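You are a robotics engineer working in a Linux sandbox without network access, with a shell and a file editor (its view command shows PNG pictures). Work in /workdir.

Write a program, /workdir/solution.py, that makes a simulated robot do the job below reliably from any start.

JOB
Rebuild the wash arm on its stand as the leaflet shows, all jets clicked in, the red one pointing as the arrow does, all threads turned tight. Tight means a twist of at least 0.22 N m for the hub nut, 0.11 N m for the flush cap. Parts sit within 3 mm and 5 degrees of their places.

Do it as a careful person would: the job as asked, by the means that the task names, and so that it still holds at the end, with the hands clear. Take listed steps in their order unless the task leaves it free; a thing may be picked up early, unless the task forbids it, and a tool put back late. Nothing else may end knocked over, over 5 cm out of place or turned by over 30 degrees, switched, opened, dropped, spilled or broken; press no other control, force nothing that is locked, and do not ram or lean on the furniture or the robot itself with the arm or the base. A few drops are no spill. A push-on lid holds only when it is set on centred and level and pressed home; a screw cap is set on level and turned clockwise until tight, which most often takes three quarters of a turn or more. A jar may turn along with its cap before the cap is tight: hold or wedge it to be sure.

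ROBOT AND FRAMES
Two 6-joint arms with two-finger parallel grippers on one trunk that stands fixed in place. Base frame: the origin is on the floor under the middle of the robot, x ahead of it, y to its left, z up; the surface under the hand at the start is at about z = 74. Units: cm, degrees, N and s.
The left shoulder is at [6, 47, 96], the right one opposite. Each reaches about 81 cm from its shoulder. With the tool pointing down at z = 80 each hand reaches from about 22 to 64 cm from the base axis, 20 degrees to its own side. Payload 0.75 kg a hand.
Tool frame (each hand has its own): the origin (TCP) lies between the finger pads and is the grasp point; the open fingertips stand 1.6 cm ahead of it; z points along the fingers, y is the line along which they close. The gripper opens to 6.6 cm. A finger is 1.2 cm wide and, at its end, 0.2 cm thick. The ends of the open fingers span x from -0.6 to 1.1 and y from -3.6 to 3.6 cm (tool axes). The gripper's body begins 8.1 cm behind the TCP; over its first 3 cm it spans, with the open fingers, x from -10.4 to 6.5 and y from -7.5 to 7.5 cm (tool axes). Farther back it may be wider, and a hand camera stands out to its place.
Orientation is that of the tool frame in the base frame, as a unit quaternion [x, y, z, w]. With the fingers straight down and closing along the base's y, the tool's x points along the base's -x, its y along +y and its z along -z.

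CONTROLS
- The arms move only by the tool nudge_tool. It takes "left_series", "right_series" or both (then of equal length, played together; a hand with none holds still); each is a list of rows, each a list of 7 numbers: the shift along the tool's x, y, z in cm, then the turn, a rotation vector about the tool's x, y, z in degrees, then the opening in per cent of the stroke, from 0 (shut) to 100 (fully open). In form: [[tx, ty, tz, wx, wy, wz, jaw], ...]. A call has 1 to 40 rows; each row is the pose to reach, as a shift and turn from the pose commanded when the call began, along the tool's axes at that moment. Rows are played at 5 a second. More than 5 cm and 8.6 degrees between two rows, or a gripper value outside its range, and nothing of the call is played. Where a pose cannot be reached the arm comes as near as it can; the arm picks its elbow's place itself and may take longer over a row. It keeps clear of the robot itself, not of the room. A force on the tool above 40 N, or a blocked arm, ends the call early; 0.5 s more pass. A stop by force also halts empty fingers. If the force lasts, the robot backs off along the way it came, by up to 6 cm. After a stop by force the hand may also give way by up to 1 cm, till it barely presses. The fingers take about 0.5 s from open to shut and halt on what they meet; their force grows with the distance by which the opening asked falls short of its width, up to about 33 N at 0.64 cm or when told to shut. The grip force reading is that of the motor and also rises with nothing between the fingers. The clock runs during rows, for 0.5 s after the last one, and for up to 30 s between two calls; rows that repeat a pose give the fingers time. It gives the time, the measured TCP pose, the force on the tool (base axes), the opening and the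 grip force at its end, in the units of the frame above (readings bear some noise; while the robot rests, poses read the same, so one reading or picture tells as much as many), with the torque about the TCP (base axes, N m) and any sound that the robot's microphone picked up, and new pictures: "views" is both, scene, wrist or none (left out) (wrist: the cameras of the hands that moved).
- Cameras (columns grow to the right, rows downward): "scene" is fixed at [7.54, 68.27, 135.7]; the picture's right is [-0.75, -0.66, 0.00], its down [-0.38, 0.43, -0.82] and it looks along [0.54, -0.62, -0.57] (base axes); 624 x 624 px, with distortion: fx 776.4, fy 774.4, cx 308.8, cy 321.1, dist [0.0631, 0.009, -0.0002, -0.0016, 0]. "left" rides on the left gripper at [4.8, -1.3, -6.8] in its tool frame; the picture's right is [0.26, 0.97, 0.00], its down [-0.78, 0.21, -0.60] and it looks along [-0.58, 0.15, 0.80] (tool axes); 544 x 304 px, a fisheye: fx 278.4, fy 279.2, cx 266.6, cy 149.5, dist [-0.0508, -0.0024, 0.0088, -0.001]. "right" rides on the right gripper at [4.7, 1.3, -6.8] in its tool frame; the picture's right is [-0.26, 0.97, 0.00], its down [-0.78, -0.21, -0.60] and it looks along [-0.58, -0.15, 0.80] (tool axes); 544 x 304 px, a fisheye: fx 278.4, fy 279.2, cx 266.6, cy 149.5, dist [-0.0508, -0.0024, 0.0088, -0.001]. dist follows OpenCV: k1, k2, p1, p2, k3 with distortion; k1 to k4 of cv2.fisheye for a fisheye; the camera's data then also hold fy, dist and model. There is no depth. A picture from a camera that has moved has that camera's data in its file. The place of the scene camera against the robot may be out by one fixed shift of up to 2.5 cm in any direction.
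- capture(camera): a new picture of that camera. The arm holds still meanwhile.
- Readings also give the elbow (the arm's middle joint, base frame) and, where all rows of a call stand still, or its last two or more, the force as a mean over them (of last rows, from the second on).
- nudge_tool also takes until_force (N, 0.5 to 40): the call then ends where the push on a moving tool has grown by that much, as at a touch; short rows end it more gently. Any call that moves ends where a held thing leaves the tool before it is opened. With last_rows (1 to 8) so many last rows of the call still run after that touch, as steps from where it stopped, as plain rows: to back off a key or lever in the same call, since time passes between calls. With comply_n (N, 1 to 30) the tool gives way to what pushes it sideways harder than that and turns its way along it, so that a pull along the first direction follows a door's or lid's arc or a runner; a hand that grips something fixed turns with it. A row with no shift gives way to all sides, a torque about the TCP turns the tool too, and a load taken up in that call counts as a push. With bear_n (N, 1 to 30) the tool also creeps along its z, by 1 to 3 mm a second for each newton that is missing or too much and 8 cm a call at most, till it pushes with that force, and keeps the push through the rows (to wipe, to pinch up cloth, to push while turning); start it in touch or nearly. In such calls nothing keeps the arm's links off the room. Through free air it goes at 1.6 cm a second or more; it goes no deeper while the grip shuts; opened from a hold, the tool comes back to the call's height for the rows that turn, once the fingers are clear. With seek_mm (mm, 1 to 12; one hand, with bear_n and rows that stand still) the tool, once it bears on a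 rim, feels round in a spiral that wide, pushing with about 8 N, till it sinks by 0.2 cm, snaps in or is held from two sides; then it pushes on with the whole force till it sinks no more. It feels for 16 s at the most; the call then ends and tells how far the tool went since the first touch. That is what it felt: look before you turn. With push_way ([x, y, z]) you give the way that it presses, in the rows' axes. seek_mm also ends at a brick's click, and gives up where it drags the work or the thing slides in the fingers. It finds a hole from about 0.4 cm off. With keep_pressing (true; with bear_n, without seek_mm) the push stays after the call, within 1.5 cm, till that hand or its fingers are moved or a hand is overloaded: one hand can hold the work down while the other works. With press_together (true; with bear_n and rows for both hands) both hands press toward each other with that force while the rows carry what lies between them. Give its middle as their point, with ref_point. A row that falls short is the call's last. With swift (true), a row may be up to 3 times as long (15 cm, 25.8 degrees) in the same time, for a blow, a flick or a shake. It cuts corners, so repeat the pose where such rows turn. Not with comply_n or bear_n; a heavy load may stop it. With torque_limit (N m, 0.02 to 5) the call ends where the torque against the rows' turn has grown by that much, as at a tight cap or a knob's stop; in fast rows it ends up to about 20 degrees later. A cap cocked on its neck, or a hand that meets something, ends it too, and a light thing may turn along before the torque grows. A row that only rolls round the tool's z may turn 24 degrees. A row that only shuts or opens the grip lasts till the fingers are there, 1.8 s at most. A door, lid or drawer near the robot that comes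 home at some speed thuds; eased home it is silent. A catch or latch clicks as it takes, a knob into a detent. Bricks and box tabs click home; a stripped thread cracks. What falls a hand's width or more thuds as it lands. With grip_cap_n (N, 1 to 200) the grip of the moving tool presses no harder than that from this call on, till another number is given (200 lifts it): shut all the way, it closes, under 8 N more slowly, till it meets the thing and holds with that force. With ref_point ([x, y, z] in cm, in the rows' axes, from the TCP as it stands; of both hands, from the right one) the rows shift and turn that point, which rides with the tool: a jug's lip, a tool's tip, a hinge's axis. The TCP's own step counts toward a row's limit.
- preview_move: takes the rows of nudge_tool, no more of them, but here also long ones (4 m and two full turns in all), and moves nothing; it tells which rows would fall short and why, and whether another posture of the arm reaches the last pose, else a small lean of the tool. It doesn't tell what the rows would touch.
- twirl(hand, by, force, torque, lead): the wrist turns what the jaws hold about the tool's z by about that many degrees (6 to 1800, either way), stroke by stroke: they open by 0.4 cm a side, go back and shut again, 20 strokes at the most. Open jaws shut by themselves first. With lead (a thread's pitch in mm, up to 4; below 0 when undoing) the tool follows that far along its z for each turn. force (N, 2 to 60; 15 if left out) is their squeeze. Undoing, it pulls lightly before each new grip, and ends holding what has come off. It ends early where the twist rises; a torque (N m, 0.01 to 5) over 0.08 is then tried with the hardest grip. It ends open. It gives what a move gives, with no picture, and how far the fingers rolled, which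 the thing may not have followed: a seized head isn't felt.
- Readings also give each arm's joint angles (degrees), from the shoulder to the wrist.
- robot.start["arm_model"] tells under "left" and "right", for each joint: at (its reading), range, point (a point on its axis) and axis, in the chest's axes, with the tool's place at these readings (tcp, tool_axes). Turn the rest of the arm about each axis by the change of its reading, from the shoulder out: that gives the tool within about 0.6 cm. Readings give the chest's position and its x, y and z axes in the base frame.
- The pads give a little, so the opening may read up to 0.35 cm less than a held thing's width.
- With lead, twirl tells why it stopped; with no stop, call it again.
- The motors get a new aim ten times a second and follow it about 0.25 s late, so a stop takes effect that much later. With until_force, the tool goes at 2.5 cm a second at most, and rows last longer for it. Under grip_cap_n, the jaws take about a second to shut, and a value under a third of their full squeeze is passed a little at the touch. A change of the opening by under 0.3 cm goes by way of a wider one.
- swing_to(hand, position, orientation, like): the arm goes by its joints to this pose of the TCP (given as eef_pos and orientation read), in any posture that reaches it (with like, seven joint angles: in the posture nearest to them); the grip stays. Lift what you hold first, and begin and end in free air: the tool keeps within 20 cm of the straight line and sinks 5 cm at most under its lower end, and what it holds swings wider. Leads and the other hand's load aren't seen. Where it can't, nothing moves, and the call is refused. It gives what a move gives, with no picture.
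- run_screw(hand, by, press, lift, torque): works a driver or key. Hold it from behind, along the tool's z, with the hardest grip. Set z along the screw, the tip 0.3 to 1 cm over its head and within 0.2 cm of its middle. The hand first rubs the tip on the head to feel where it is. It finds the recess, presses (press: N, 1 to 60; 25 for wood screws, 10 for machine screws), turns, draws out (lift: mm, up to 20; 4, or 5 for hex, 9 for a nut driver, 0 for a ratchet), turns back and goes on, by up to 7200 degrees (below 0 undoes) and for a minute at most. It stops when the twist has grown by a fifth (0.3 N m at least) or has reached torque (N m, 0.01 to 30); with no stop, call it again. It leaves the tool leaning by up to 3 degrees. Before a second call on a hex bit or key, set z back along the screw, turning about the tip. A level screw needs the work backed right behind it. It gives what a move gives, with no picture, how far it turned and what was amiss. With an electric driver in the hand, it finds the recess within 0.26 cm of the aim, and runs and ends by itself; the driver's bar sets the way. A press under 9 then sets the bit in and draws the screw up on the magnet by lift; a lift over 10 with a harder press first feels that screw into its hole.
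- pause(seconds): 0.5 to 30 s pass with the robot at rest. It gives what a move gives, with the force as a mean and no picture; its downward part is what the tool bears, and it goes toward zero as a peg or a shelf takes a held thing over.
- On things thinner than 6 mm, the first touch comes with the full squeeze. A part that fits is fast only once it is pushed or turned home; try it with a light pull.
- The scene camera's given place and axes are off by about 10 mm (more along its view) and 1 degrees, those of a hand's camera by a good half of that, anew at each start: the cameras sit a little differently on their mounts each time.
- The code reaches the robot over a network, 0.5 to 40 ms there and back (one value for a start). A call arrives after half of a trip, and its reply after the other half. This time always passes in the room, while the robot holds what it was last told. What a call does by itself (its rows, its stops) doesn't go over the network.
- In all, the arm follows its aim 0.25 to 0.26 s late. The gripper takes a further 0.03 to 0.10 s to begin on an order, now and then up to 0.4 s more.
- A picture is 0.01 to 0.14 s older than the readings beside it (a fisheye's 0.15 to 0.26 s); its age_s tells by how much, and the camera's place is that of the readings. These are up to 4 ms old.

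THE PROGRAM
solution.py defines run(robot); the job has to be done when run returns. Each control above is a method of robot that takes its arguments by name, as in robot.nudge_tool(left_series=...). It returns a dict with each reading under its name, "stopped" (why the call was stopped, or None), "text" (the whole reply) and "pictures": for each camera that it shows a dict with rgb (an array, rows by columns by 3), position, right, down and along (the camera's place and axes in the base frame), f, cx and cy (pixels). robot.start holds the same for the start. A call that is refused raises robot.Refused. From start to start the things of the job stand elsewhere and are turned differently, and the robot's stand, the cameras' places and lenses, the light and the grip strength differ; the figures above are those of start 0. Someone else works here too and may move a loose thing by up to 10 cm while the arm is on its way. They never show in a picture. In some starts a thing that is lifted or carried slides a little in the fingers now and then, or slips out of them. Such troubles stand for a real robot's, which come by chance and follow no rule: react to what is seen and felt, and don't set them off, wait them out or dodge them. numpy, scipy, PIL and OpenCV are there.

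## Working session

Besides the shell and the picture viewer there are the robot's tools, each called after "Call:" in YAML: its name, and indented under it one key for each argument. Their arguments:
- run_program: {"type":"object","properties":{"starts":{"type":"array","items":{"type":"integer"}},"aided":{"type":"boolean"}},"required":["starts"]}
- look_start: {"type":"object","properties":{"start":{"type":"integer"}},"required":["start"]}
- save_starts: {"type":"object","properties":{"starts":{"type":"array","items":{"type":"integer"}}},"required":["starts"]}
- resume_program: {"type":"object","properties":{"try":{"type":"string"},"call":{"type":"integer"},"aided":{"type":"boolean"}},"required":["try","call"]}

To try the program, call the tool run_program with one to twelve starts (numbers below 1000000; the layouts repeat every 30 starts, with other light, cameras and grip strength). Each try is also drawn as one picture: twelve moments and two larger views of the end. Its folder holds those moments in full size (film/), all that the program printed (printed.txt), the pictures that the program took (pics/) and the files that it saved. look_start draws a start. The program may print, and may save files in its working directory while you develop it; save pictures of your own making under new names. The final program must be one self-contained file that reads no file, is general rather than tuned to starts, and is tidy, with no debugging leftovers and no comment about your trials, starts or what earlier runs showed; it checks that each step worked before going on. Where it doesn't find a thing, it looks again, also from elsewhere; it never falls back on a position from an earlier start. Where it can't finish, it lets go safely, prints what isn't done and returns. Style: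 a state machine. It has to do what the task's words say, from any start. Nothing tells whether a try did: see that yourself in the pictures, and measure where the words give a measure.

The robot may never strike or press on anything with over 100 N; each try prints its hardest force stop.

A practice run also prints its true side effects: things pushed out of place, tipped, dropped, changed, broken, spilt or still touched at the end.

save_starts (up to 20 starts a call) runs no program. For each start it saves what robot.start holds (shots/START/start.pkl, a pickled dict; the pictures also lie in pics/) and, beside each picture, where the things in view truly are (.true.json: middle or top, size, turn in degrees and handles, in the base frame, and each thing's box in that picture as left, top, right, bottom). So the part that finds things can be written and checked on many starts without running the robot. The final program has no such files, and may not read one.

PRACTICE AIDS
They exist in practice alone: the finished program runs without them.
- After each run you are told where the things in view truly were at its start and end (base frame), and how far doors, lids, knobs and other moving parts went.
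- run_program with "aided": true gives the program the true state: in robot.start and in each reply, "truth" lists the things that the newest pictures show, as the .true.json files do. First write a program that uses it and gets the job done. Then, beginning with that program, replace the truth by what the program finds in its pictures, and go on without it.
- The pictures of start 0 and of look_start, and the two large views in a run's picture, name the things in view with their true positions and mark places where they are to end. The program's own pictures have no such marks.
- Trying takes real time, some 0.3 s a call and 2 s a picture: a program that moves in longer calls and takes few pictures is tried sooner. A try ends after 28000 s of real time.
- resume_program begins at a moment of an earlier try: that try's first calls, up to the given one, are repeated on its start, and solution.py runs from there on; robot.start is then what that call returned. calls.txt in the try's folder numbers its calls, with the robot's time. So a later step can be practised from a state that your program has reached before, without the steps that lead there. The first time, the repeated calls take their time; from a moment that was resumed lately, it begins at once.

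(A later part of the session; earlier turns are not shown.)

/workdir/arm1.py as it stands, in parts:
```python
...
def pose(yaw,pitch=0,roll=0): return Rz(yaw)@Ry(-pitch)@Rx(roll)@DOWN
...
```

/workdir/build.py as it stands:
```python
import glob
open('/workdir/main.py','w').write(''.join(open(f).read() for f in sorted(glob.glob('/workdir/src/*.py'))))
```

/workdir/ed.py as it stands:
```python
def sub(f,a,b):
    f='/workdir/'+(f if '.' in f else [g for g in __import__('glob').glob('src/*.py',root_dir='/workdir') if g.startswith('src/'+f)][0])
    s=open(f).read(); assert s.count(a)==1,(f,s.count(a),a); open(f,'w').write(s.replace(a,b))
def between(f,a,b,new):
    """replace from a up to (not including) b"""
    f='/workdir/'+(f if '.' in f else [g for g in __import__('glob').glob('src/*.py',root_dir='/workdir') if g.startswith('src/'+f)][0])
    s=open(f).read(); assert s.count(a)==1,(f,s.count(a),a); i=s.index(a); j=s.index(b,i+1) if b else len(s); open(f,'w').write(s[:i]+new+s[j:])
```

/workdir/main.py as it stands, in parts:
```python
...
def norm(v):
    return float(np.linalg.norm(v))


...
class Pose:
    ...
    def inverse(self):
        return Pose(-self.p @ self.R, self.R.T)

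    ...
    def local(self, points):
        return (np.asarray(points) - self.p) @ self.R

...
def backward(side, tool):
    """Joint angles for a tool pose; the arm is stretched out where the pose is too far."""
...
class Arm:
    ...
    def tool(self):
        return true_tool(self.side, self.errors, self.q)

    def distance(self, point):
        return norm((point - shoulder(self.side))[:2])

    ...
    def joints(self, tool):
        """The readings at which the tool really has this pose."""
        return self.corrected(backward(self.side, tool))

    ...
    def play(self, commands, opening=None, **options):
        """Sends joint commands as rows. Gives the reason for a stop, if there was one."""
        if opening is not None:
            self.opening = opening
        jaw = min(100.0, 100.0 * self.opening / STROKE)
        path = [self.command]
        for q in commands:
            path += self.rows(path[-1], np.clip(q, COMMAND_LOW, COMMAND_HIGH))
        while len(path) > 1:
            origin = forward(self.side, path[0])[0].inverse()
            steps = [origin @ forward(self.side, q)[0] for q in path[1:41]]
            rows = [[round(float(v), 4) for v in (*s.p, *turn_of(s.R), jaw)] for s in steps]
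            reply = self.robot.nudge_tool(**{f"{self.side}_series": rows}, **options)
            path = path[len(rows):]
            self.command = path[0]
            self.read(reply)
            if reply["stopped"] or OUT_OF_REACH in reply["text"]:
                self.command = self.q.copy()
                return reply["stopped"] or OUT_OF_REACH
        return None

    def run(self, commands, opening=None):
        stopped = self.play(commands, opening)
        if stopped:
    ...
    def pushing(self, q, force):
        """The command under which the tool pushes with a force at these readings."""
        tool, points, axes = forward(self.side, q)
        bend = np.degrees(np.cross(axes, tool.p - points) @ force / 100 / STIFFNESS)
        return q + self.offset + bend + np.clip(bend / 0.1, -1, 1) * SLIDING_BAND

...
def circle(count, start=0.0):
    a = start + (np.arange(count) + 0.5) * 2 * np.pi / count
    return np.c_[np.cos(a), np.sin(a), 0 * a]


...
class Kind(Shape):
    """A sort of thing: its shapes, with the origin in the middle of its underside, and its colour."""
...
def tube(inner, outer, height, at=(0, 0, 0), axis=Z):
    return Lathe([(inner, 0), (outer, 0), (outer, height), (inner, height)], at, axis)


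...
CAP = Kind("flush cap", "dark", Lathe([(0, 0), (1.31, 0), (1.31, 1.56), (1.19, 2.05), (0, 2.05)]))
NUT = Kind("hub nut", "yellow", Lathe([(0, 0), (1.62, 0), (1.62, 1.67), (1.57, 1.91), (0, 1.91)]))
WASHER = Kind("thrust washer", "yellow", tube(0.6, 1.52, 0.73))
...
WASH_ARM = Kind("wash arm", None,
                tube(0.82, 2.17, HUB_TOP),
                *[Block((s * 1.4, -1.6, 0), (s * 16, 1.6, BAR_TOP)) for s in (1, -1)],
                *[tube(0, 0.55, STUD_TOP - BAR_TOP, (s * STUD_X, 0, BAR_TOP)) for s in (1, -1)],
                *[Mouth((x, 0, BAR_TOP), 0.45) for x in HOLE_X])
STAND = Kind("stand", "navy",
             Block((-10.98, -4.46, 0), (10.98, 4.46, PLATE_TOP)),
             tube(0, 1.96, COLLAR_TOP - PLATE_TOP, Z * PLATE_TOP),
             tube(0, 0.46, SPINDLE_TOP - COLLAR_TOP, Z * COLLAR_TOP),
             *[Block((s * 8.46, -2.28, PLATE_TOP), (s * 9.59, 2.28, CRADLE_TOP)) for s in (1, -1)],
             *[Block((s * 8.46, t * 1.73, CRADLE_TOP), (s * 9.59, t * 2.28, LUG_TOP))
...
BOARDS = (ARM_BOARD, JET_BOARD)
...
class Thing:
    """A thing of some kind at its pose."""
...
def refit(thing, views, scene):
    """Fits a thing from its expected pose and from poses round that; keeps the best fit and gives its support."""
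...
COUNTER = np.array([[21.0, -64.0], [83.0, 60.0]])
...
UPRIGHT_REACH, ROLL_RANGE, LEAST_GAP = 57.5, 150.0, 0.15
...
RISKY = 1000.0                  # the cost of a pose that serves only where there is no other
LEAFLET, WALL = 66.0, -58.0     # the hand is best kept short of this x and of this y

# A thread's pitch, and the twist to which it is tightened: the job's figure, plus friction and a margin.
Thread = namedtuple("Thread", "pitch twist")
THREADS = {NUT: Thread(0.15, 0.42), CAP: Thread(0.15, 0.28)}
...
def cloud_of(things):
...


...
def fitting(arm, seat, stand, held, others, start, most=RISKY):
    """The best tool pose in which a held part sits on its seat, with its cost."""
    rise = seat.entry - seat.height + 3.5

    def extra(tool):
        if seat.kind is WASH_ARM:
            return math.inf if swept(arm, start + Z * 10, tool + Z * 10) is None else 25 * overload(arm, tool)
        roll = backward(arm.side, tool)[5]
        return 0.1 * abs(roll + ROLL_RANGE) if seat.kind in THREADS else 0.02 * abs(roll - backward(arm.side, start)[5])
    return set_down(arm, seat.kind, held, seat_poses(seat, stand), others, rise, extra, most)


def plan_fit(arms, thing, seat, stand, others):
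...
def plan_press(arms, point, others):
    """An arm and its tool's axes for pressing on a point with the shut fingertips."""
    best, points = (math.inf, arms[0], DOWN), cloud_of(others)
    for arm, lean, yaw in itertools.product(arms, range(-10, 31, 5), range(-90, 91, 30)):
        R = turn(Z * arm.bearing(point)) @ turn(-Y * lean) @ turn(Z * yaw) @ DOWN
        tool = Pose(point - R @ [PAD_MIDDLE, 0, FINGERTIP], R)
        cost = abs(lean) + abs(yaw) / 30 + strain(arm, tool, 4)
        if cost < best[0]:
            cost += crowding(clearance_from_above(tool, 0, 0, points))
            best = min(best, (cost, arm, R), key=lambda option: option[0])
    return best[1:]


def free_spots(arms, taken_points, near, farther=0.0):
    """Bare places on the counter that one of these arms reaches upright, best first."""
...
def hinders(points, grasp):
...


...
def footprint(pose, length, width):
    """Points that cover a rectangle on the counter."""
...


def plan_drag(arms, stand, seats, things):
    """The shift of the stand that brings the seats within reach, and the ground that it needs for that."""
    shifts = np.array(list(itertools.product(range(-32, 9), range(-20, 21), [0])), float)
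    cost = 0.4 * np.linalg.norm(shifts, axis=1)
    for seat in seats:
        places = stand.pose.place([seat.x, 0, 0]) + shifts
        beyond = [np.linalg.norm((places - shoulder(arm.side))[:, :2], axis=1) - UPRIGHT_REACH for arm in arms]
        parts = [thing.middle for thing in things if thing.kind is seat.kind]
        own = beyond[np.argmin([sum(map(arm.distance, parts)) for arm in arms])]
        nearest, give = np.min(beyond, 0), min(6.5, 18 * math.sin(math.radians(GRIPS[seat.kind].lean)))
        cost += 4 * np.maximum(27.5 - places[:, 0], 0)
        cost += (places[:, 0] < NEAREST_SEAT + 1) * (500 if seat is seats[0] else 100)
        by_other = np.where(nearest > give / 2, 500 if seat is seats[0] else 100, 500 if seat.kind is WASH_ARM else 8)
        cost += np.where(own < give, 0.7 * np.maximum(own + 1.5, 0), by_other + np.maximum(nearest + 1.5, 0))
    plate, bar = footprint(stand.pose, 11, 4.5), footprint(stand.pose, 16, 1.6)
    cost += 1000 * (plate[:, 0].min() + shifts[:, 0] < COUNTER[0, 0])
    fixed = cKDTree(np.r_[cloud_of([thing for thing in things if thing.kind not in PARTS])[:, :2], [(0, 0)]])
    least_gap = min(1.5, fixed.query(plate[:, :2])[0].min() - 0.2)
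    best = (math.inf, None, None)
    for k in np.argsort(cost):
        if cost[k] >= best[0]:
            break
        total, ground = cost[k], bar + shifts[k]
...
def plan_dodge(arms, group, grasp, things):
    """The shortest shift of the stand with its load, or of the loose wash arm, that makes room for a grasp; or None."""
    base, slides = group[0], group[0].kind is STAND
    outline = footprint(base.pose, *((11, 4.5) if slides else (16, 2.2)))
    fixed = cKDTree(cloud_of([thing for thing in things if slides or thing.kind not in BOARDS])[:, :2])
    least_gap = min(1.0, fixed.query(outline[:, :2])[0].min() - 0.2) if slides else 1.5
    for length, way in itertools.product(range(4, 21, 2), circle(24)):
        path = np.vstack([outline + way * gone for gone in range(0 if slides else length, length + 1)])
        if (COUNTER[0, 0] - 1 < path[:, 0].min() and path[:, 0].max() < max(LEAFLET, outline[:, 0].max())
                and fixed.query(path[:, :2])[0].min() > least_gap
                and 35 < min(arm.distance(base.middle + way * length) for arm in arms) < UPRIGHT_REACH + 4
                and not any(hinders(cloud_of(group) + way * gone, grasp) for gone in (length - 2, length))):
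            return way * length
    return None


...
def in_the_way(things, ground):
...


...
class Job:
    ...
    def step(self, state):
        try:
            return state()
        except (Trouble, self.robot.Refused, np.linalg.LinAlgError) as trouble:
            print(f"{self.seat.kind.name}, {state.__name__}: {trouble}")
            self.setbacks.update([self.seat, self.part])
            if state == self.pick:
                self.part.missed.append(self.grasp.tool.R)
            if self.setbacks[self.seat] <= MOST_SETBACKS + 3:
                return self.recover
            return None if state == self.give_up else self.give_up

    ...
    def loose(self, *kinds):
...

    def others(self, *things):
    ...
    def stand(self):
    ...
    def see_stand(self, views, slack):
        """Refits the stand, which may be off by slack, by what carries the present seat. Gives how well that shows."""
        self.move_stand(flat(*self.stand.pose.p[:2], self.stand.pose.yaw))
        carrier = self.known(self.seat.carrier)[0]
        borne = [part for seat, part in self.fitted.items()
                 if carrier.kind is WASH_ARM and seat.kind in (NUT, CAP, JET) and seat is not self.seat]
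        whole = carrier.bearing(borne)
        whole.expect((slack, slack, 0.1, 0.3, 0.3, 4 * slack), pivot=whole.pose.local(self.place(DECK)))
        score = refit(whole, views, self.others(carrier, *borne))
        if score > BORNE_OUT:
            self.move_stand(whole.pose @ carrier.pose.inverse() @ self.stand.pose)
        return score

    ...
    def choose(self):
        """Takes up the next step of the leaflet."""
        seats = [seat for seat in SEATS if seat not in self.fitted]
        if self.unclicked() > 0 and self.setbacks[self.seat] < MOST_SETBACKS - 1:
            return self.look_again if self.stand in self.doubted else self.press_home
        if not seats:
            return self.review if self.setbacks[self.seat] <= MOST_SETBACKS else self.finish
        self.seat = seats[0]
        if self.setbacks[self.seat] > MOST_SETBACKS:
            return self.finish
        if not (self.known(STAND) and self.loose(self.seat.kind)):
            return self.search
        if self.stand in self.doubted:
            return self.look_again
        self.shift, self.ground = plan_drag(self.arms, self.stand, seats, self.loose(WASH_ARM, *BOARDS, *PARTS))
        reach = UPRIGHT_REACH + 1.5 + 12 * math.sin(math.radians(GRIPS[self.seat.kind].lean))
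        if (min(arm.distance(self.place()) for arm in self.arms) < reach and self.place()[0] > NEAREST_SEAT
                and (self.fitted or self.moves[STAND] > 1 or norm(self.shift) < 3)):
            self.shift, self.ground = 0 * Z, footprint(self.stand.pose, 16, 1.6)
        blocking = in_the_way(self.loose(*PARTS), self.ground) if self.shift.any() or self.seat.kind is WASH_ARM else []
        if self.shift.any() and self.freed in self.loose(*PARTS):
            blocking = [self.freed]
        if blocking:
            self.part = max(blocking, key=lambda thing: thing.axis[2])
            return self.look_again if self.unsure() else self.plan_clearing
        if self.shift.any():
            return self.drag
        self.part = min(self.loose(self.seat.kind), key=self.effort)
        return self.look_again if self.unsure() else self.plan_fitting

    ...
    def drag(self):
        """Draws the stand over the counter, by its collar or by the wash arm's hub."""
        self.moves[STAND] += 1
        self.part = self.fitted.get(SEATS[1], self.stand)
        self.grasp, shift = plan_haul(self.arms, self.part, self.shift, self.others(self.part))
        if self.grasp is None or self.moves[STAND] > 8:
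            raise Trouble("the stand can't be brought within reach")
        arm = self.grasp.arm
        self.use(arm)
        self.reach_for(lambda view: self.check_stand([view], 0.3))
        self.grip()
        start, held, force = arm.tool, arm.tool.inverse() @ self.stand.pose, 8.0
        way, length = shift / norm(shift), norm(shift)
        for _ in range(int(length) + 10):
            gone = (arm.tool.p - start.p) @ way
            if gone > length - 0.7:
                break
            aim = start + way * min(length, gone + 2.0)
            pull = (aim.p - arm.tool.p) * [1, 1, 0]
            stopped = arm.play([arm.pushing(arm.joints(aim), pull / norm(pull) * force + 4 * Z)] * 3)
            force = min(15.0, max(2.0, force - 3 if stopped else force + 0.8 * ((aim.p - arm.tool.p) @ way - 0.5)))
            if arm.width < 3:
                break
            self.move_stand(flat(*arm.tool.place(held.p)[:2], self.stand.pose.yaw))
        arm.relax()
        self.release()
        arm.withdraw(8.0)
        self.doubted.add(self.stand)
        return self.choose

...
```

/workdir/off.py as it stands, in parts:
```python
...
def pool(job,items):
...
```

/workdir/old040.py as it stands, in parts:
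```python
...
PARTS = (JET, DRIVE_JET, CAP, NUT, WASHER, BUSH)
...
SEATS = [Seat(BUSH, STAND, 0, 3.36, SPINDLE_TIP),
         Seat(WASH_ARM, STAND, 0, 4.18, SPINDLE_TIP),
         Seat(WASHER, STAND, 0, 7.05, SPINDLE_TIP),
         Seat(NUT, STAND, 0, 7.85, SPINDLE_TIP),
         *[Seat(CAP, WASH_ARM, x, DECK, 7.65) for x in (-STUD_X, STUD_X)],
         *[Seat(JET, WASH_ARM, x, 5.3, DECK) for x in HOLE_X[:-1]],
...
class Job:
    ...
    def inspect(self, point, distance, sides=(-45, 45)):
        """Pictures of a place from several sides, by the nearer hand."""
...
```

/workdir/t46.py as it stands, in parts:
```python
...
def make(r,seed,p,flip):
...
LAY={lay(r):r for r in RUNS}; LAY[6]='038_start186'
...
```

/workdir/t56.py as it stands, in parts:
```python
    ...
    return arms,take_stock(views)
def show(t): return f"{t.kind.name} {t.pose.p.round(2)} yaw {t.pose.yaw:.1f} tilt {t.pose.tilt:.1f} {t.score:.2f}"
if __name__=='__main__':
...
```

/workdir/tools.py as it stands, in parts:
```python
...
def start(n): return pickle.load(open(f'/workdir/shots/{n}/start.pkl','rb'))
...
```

```bash
cd /workdir && python3 - <<'EOF'
from ed import sub,between
# exact gaps
sub('g','''def plan_drag(arms, stand, seats, things):''','''def gap_round(pose, half, points):
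    """How far the points stay from a rectangle on the counter; below 0 some lie within it."""
    beyond = abs(pose.local(points)[:, :2]) - half
    return (np.hypot(*np.maximum(beyond, 0).T) + np.minimum(beyond.max(1), 0)).min(initial=10.0)


def plan_drag(arms, stand, seats, things):''')
between('g','''    plate, bar = footprint(stand.pose, 11, 4.5), footprint(stand.pose, 16, 1.6)''','''    return best[1:]


def plan_dodge''','''    plate, bar = footprint(stand.pose, *PLATE), footprint(stand.pose, 16, 1.6)
    cost += 1000 * (plate[:, 0].min() + shifts[:, 0] < COUNTER[0, 0])
    fixed, boards = (cloud_of([thing for thing in things if thing.kind in kinds]) for kinds in ((WASH_ARM, *BOARDS), BOARDS))
    least_gap, best = min(1.5, gap_round(stand.pose, PLATE, fixed) - 0.2), (math.inf, None, None)
    for k in np.argsort(cost):
        if cost[k] >= best[0]:
            break
        shift = shifts[k]
        ground = bar + shift
        total = cost[k] + 2000 * (gap_round(stand.pose + shift, PLATE, boards) < (1.2 if shift.any() else ON_BOARD))
        if shift.any() and total < best[0]:
            steps = np.linspace(0, 1, 2 + int(norm(shift) / 1.5))[:, None] * shift
            gaps = [gap_round(stand.pose + step, PLATE, fixed) for step in steps]
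            total += 3 + (2000 if min(gaps) < least_gap else 2 * max(0.0, 2.5 - min(gaps)) + 2 * max(0.0, 3.0 - gaps[-1]))
            ground = np.vstack([ground] + [plate + step for step in steps])
        best = min(best, (total + 8 * len(in_the_way(things, ground)), shift, ground), key=lambda option: option[0])
''')
between('g','''    outline = footprint(base.pose, *((11, 4.5) if slides else (16, 2.2)))''','''    return None


def bedded''','''    half = PLATE if slides else (16, 2.2)
    ahead = footprint(base.pose, *half)[:, 0]
    fixed = cloud_of([thing for thing in things if slides or thing.kind not in BOARDS])
    least_gap = min(1.0, gap_round(base.pose, half, fixed) - 0.2) if slides else 1.5
    for length, way in itertools.product(range(4, 21, 2), circle(24)):
        shift = way * length
        if (COUNTER[0, 0] - 1 < ahead.min() + shift[0] and ahead.max() + shift[0] <= max(LEAFLET, ahead.max())
                and 35 < min(arm.distance(base.middle + shift) for arm in arms) < UPRIGHT_REACH + 4
                and all(gap_round(base.pose + way * gone, half, fixed) > least_gap
                        for gone in range(length, 0 if slides else length - 1, -1))
                and not any(hinders(cloud_of(group) + way * gone, grasp) for gone in (length - 2, length))):
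            return shift
''')
sub('g','''LEAFLET, WALL = 66.0, -58.0     # the hand is best kept short of this x and of this y
''','''LEAFLET, WALL = 66.0, -58.0     # the hand is best kept short of this x and of this y
PLATE = (11.0, 4.5)             # half the length and width of the stand's foot
ON_BOARD = 0.2                  # nearer than this to a board, the stand may be resting on it
''')
# crosswise view for caps
sub('g','''        roll = backward(arm.side, tool)[5]
        return 0.1 * abs(roll + ROLL_RANGE) if seat.kind in THREADS else 0.02 * abs(roll - backward(arm.side, start)[5])
''','''        roll = backward(arm.side, tool)[5]
        if seat.kind in THREADS:
            return 0.1 * abs(roll + ROLL_RANGE) + 12 * (seat.kind is CAP) * (tool.R[:, 0] @ stand.R[:, 0]) ** 4
        return 0.02 * abs(roll - backward(arm.side, start)[5])
''')
sub('g','''    """The best tool pose in which a held part sits on its seat, with its cost."""
''','''    """The best tool pose in which a held part sits on its seat, with its cost.

    Over a stud the camera should look across the wash arm, so that it sees the holes.
    """
''')
# halo
sub('d','''NUT = Kind("hub nut"''','''HALO = Kind("halo", None, tube(0, 1.56, 2.2, -0.1 * Z))    # round a held cap, its edge would be taken for the stud's
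NUT = Kind("hub nut"''')
sub('h','''        score = refit(whole, views, self.others(carrier, *borne))
''','''        halo = [Thing(HALO, self.part.pose)] if self.held is not None and self.part.kind is CAP else []
        score = refit(whole, views, self.others(carrier, *borne) + halo)
''')
sub('h','''                self.part.missed.append(self.grasp.tool.R)
''','''                self.part.missed.append(self.grasp.tool.R)
            if state in (self.insert, self.lower, self.click, self.screw) and self.setbacks[self.seat] > 1:
                self.doubted.add(self.stand)
''')
sub('h','''                and (self.fitted or self.moves[STAND] > 1 or norm(self.shift) < 3)):
''','''                and (self.fitted or self.moves[STAND] > 1 or norm(self.shift) < 3)
                and gap_round(self.stand.pose, PLATE, cloud_of(self.loose(*BOARDS))) > ON_BOARD):
''')
sub('h','''arm.tool.inverse() @ self.stand.pose, 8.0
''','''arm.tool.inverse() @ self.stand.pose, 2.0
''')
sub('h','''        for _ in range(int(length) + 10):''','''        for _ in range(int(length) + 16):''')
sub('h','''            stopped = arm.play([arm.pushing(arm.joints(aim), pull / norm(pull) * force + 4 * Z)] * 3)
            force = min(15.0, max(2.0, force''','''            ease = 4.0 * Z * (arm.tool.p[2] < start.p[2] + 0.3)
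            stopped = arm.play([arm.pushing(arm.joints(aim), pull / norm(pull) * force + ease)] * 3)
            force = min(15.0, max(1.0, force''')
EOF
grep -n "cKDTree" src/*.py; python3 build.py; python3 lint.py; export OMP_NUM_THREADS=1 OPENBLAS_NUM_THREADS=1; python3 t57.py; sed -i 's/{t.score:.2f}/{getattr(t,"score",0):.2f}/' t56.py; sed -i 's/^def show.*/def show(t): return "%s %s yaw %.1f tilt %.1f"%(t.kind.name,t.pose.p.round(2),t.pose.yaw,t.pose.tilt)/' t56.py; time python3 t56.py | tail -7
```

```text
src/a_base.py:15:from scipy.spatial import cKDTree
src/f_find.py:178:    return any(thing.kind not in BOARDS and cKDTree(thing.cloud).query(point)[0] < min(0.95, 0.7 * thing.kind.radius)
src/g_plan.py:220:    gap = cKDTree(taken_points[:, :2]).query(grid)[0]
unused local hides eye
long lines []
prints [1651, 1677, 1700, 1782, 1788, 2083, 2236]
[38.14  7.18 74.01] -155.56079735561377 [25.1   1.25 80.07]
617 True held [0.38 0.03 2.17] score 0.47 seat in true frame [14.07 -0.75  5.97] cap [13.7  -0.39 11.6 ]
624 True held [0.38 0.01 2.16] score 0.39 seat in true frame [14.08 -0.75  6.04] cap [14.14 -0.77  7.95]
627 True held [ 0.38 -0.01  2.15] score 0.39 seat in true frame [14.08 -0.75  6.04] cap [14.06 -0.8   7.92]
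632 True held [ 0.37 -0.01  2.15] score 0.32 seat in true frame [14.08 -0.75  6.03] cap [13.91 -0.76  8.02]
636 True held [0.38 0.01 2.17] score 0.41 seat in true frame [14.08 -0.76  6.07] cap [13.78 -0.72  7.95]
643 True held [0.38 0.   2.17] score 0.42 seat in true frame [14.14 -0.73  6.05] cap [13.61 -0.75  8.01]
649 True held [0.38 0.02 2.17] score 0.57 seat in true frame [14.15 -0.74  5.99] cap [13.36 -0.71  8.01]
652 True held [0.38 0.02 2.17] score 0.54 seat in true frame [13.99 -0.72  5.97] cap [13.28 -0.74  7.95]
659 True held [0.32 0.   2.14] score 0.54 seat in true frame [14.14 -0.76  6.03] cap [13.32 -0.59  8.02]
plan [ 2. 13.  0.]
stand [33.66  2.03 74.02] yaw 136.5 tilt 0.0
plan [ 4. -2.  0.]
0.707497988713932 stand [33.65  2.02 74.07] yaw 136.5 tilt 0.3
stand [39.86  3.08 74.06] yaw 143.2 tilt 0.2
plan [-4. -5.  0.]
0.6691575542467226 stand [39.91  3.21 74.33] yaw 143.5 tilt 4.1
real	0m39.601s
user	0m38.940s
sys	0m0.904s
```

```bash
cd /workdir; cat t46.py | cut -c1-220
```

```text
# offline planner-only simulator with random disturbances
import sys,time,traceback,io,contextlib
from t31 import *
from main import *
class Rb(Fake):
    class Refused(Exception): pass
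class Sim(Job):
    def say(s,t): s.out.append(t)
    def survey(s): return s.choose
    def search(s): raise Trouble('search')
    def look_again(s):
        s.doubted.clear(); return s.choose
    def review(s): return None
    def finish(s): return None
    def give_up(s): return None
    def unclicked(s): return 0
    def recover(s):
        if s.held is not None: return s.put_down
        return s.choose
    def free(s,thing,pose,gap=0.3):
        c=pose.place(thing.kind.cloud); o=cloud_of(s.others(thing))
        low=o[o[:,2]<c[:,2].max()+0.3]
        return cKDTree(low[:,:2]).query(c[:,:2])[0].min()>gap and c[:,0].min()>23 and c[:,0].max()<78 and abs(c[:,1]).max()<55
    def shove(s,thing):
        for _ in range(50):
            d=turn(Z*s.rng.uniform(0,360))[:,0]*s.rng.uniform(3,10)
            if thing.kind is STAND:
                grp=[thing,*s.fitted.values()]; c=cloud_of(grp)+d
                if cKDTree(cloud_of(s.others(*grp))[:,:2]).query(c[:,:2])[0].min()>0.5 and c[:,0].min()>21:
                    s.move_stand(thing.pose+d); s.say('SHOVE stand %s'%thing.middle[:2].round()); return
            elif thing.kind in PARTS:
                pose=flat(*(thing.middle+d)[:2],thing.pose.yaw)@on_counter(thing.kind,np.eye(3) if thing.kind not in JETS else turn(Y*s.rng.choice([0,0,90,180]))@turn(Z*18))
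                if s.free(thing,pose,1.0): thing.pose=pose; s.say('SHOVE %s %s'%(thing.kind.name,thing.middle[:2].round())); return
    def drop(s,thing,at):
        for k in range(200):
            d=turn(Z*s.rng.uniform(0,360))[:,0]*s.rng.uniform(0,5+k/10)
            R=turn(Y*90)@turn(Z*s.rng.choice([18,162])) if thing.kind in JETS else np.eye(3)
            if thing.kind in (NUT,CAP,WASHER) and s.rng.random()<s.flip: R=turn(Y*s.rng.choice([90,180])) if thing.kind is not WASHER else R
            pose=flat(*(at+d)[:2],s.rng.uniform(0,360))@on_counter(thing.kind,R)
            if s.free(thing,pose,0.1): thing.pose=pose; s.say('DROP %s %s t%.0f'%(thing.kind.name,thing.middle[:2].round(),pose.tilt)); return
    def drag(s):
        s.moves[STAND]+=1; s.part=s.fitted.get(SEATS[1],s.stand)
        s.grasp,shift=plan_haul(s.arms,s.part,s.shift,s.others(s.part))
        if s.grasp is None or s.moves[STAND]>8: raise Trouble("the stand can't be brought within reach")
        s.say('drag %s'%shift[:2].round()); s.move_stand(s.stand.pose+shift); s.doubted.add(s.stand); return s.choose
    def pick(s):
        g=s.grasp; s.arm=g.arm; s.n+=1
        if s.rng.random()<s.p and s.part.kind in PARTS: s.shove(s.part); return s.choose
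        if s.rng.random()<s.p/2: s.shove(s.stand); return s.choose
        if g.cost>=RISKY: s.say('RISKY %s %.0f'%(s.part.kind.name,g.cost))
        g.arm.q=g.arm.joints(g.tool); s.origin,s.held=s.part.pose,g.held
        if s.rng.random()<s.p and s.part.kind in PARTS:
            s.held=None; s.drop(s.part,s.part.middle+(s.place()-s.part.middle)*s.rng.choice([0,1,s.rng.random()])); return s.choose
        return s.purpose
    def insert(s):
        tool=fitting(s.arm,s.seat,s.stand.pose,s.held,s.others(s.part),s.arm.tool,math.inf)[1]
        if tool is None: raise Trouble('cant fit')
        if s.seat.kind is WASH_ARM and abs((s.stand.pose.inverse()@tool@s.held).yaw)>90: s.move_stand(s.stand.pose@flat(0,0,180,0))
        s.fitted[s.seat]=s.part; s.moves=Counter({STAND:s.moves[STAND]}); s.move_stand(s.stand.pose); s.held=None; return s.choose
    def put_down(s):
        pose=s.resting_place(); part=s.part; s.held=s.freed=None
        s.say('%s>%s%s'%(part.kind.name.split()[-1],pose.p[:2].round(),'t%.0f'%pose.tilt if pose.tilt>1 else ''))
        if part.kind is WASH_ARM: part.pose=pose
        elif pose.tilt<45: part.pose=flat(*pose.place(part.kind.middle)[:2],pose.yaw)
        elif part.kind is DRIVE_JET: part.pose=flat(*pose.place(part.kind.middle)[:2],heading(pose.R[:,2]))@on_counter(DRIVE_JET,turn(Y*90)@turn(Z*(18 if (pose.R[:,1]@np.cross(Z,pose.R[:,2]))>0 else 162)))
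        else: part.pose=pose
        return s.choose
def make(r,seed,p,flip):
    A,V,T=loaded(r,'fine'); J=Sim(Rb(logof(r)[0][2])); J.arms=list(A.values()); J.arm=J.arms[0]; J.things=T; J.out=[]; J.n=0
    J.rng=np.random.default_rng(seed*100+lay(r)); J.p=p; J.flip=flip; return J
def job(a):
    r,seed=a; J=make(r,seed,P,FLIP); t=time.time(); st=J.choose; f=io.StringIO()
    try:
        for k in range(400):
            with contextlib.redirect_stdout(f): st=J.step(st)
            if f.getvalue(): J.say('!'+f.getvalue().strip()); f=io.StringIO()
            if not st: break
    except Exception: J.say(traceback.format_exc())
    ok=len(J.fitted)==12
    return '%s L%d s%d %s picks %d cpu %.0f '%('ok' if ok else 'FAIL',lay(r),seed,r,J.n,time.time()-t)+(' | '.join(o for o in J.out if not ok or o[0] in '!R'))
P,FLIP=0.06,0.3
LAY={lay(r):r for r in RUNS}; LAY[6]='038_start186'
if __name__=='__main__':
    seeds=eval(sys.argv[1]); L=[int(a) for a in sys.argv[2:]]
    R=LAY
    pool(job,[(R[n],s) for s in seeds for n in (L or range(30))])
```

```bash
cd /workdir && cat > t59.py <<'EOF'
from t46 import *
import old040 as O
def one(n):
    J=make(LAY[n],0,0,0); things=J.loose(WASH_ARM,*BOARDS,*PARTS); t=time.time()
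    new=plan_drag(J.arms,J.stand,SEATS,things)[0]; t=time.time()-t
    import main as M
    ns={k:getattr(M,k) for k in dir(M)}; import inspect; exec(inspect.getsource(O.plan_drag),ns)
    old=ns['plan_drag'](J.arms,J.stand,SEATS,things)[0]
    b=cloud_of(J.loose(*BOARDS))
    return 'L%d old %s new %s gap now %.1f old %.1f new %.1f cpu %.1f'%(n,old[:2],new[:2],*[gap_round(J.stand.pose+s,PLATE,b) for s in (0*Z,old,new)],t)
pool(one,list(range(30)))
EOF
export OMP_NUM_THREADS=1 OPENBLAS_NUM_THREADS=1; time python3 t59.py
```

```text
L0 old [-22.   2.] new [-22.   2.] gap now 4.8 old 10.0 new 10.0 cpu 1.7
L1 old [-16. -12.] new [-16. -12.] gap now 5.4 old 7.9 new 7.9 cpu 0.1
L2 old [-16.   2.] new [-16.   2.] gap now 4.3 old 2.4 new 2.4 cpu 0.5
L3 old [-6.  4.] new [-6.  4.] gap now 5.0 old 10.0 new 10.0 cpu 0.0
L4 old [-1. 11.] new [-1. 11.] gap now 10.0 old 2.0 new 2.0 cpu 0.2
L5 old [1. 7.] new [1. 7.] gap now 10.0 old 5.0 new 5.0 cpu 0.0
L6 old [-6. -1.] new [-6. -1.] gap now 10.0 old 10.0 new 10.0 cpu 0.1
L7 old [-14.   5.] new [-14.   5.] gap now 2.0 old 10.0 new 10.0 cpu 0.0
L8 old [-7.  4.] new [-7.  4.] gap now 4.1 old 10.0 new 10.0 cpu 0.0
L9 old [-7.  8.] new [-7.  8.] gap now 9.5 old 5.7 new 5.7 cpu 0.0
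L10 old [0. 0.] new [0. 0.] gap now 9.6 old 9.6 new 9.6 cpu 0.3
L11 old [-11.   4.] new [-11.   4.] gap now 6.1 old 10.0 new 10.0 cpu 0.1
L12 old [ 0. -6.] new [ 0. -6.] gap now 10.0 old 10.0 new 10.0 cpu 0.2
L13 old [-16.  -5.] new [-16.  -5.] gap now 3.6 old 8.5 new 8.5 cpu 1.1
L14 old [-19.  -9.] new [-19.  -9.] gap now 3.8 old 10.0 new 10.0 cpu 0.3
L15 old [-24.  -7.] new [-24.  -7.] gap now 3.8 old 10.0 new 10.0 cpu 1.1
L16 old [-29.   4.] new [-29.   4.] gap now 3.4 old 10.0 new 10.0 cpu 1.0
L17 old [-19.   0.] new [-19.   0.] gap now 2.2 old 8.1 new 8.1 cpu 0.1
L18 old [-3. -1.] new [-3. -1.] gap now 10.0 old 10.0 new 10.0 cpu 0.1
L19 old [-21.   2.] new [-21.   2.] gap now 8.3 old 10.0 new 10.0 cpu 0.0
L20 old [-2. 12.] new [-2. 12.] gap now 10.0 old 2.7 new 2.7 cpu 0.1
L21 old [-3. -1.] new [-3. -1.] gap now 10.0 old 10.0 new 10.0 cpu 0.0
L22 old [-18.  10.] new [-18.  10.] gap now 7.1 old 2.8 new 2.8 cpu 0.0
L23 old [-1.  9.] new [-1.  9.] gap now 10.0 old 5.1 new 5.1 cpu 0.0
L24 old [-13.  11.] new [-13.  11.] gap now 10.0 old 4.0 new 4.0 cpu 0.1
L25 old [-22.   2.] new [-22.   2.] gap now 4.4 old 9.2 new 9.2 cpu 1.5
L26 old [-5. -4.] new [-5. -4.] gap now 10.0 old 7.4 new 7.4 cpu 0.0
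L27 old [-1.  4.] new [-1.  4.] gap now 10.0 old 10.0 new 10.0 cpu 0.0
L28 old [-24.   5.] new [-24.   5.] gap now 4.5 old 10.0 new 10.0 cpu 1.2
L29 old [-19.   8.] new [-19.   8.] gap now 5.4 old 10.0 new 10.0 cpu 0.7
real	0m12.047s
user	0m21.023s
sys	0m1.693s
```

```bash
cd /workdir && export OMP_NUM_THREADS=1 OPENBLAS_NUM_THREADS=1; time timeout 550 python3 t46.py "[2]" 2 4 9 10 18 24 27 12 2>&1 | cut -c1-400
```

```text
ok L2 s2 032_start122 picks 19 cpu 86 
ok L4 s2 032_start124 picks 20 cpu 57 
ok L9 s2 017_start39 picks 25 cpu 92 
ok L10 s2 032_start130 picks 17 cpu 43 
ok L18 s2 033_start138 picks 17 cpu 45 
ok L24 s2 033_start144 picks 18 cpu 65 
ok L27 s2 033_start147 picks 19 cpu 43 
ok L12 s2 017_start42 picks 19 cpu 45 
real	4m20.489s
user	7m52.300s
sys	0m0.305s
```

View /workdir/runs/040_start266/film.png

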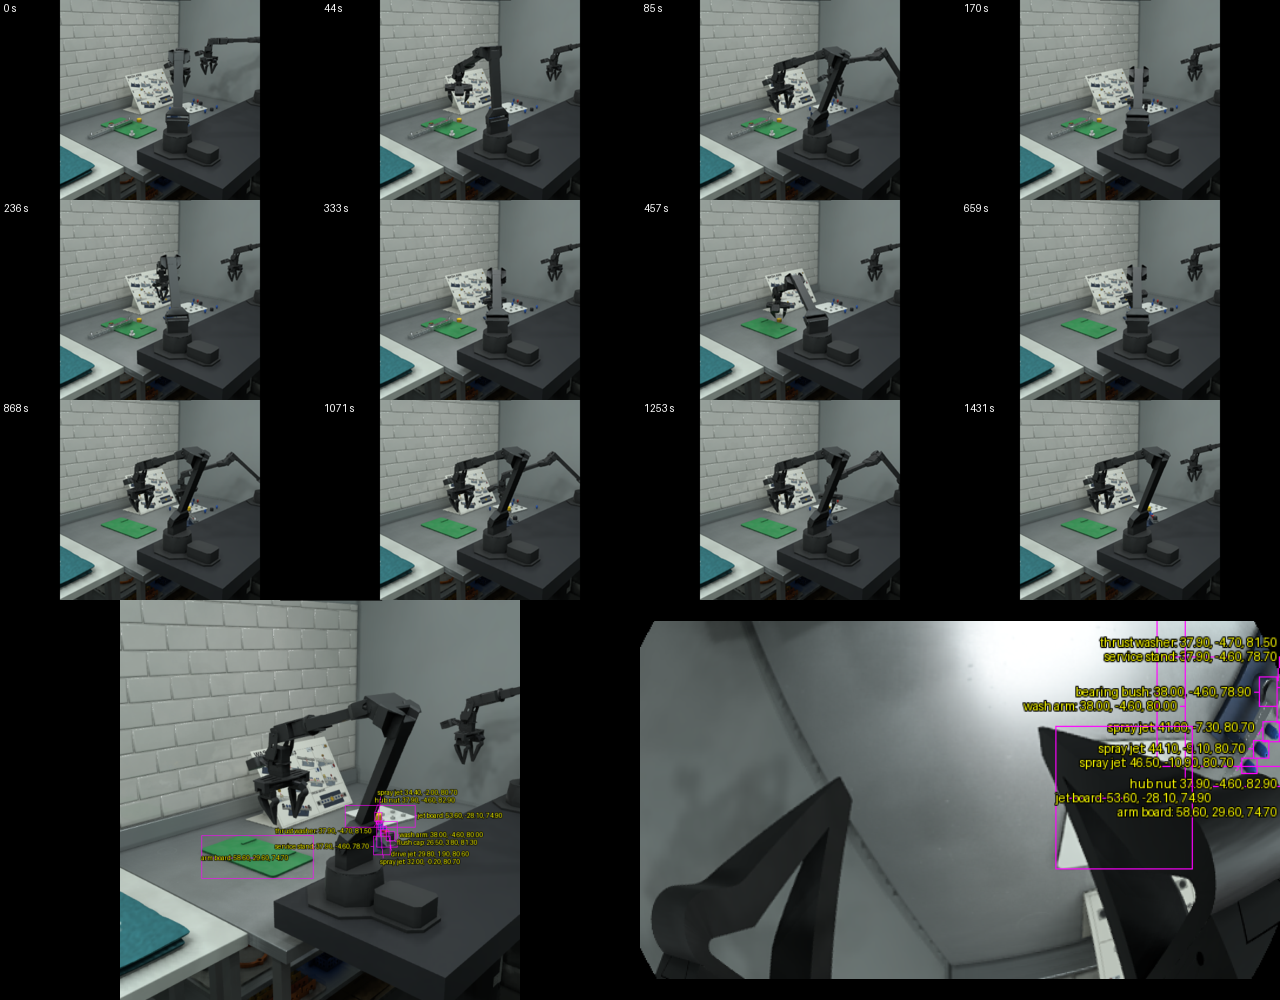

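```bash
cd /workdir && n=$(ls runs/040_start266/pics | grep png | sort -n | tail -6 | head -1 | cut -d_ -f1); python3 sh3.py '040*266' $n 5000 1 .75; cp main.py solution.py; cp main.py old041.py
```

```text
(no output)
```

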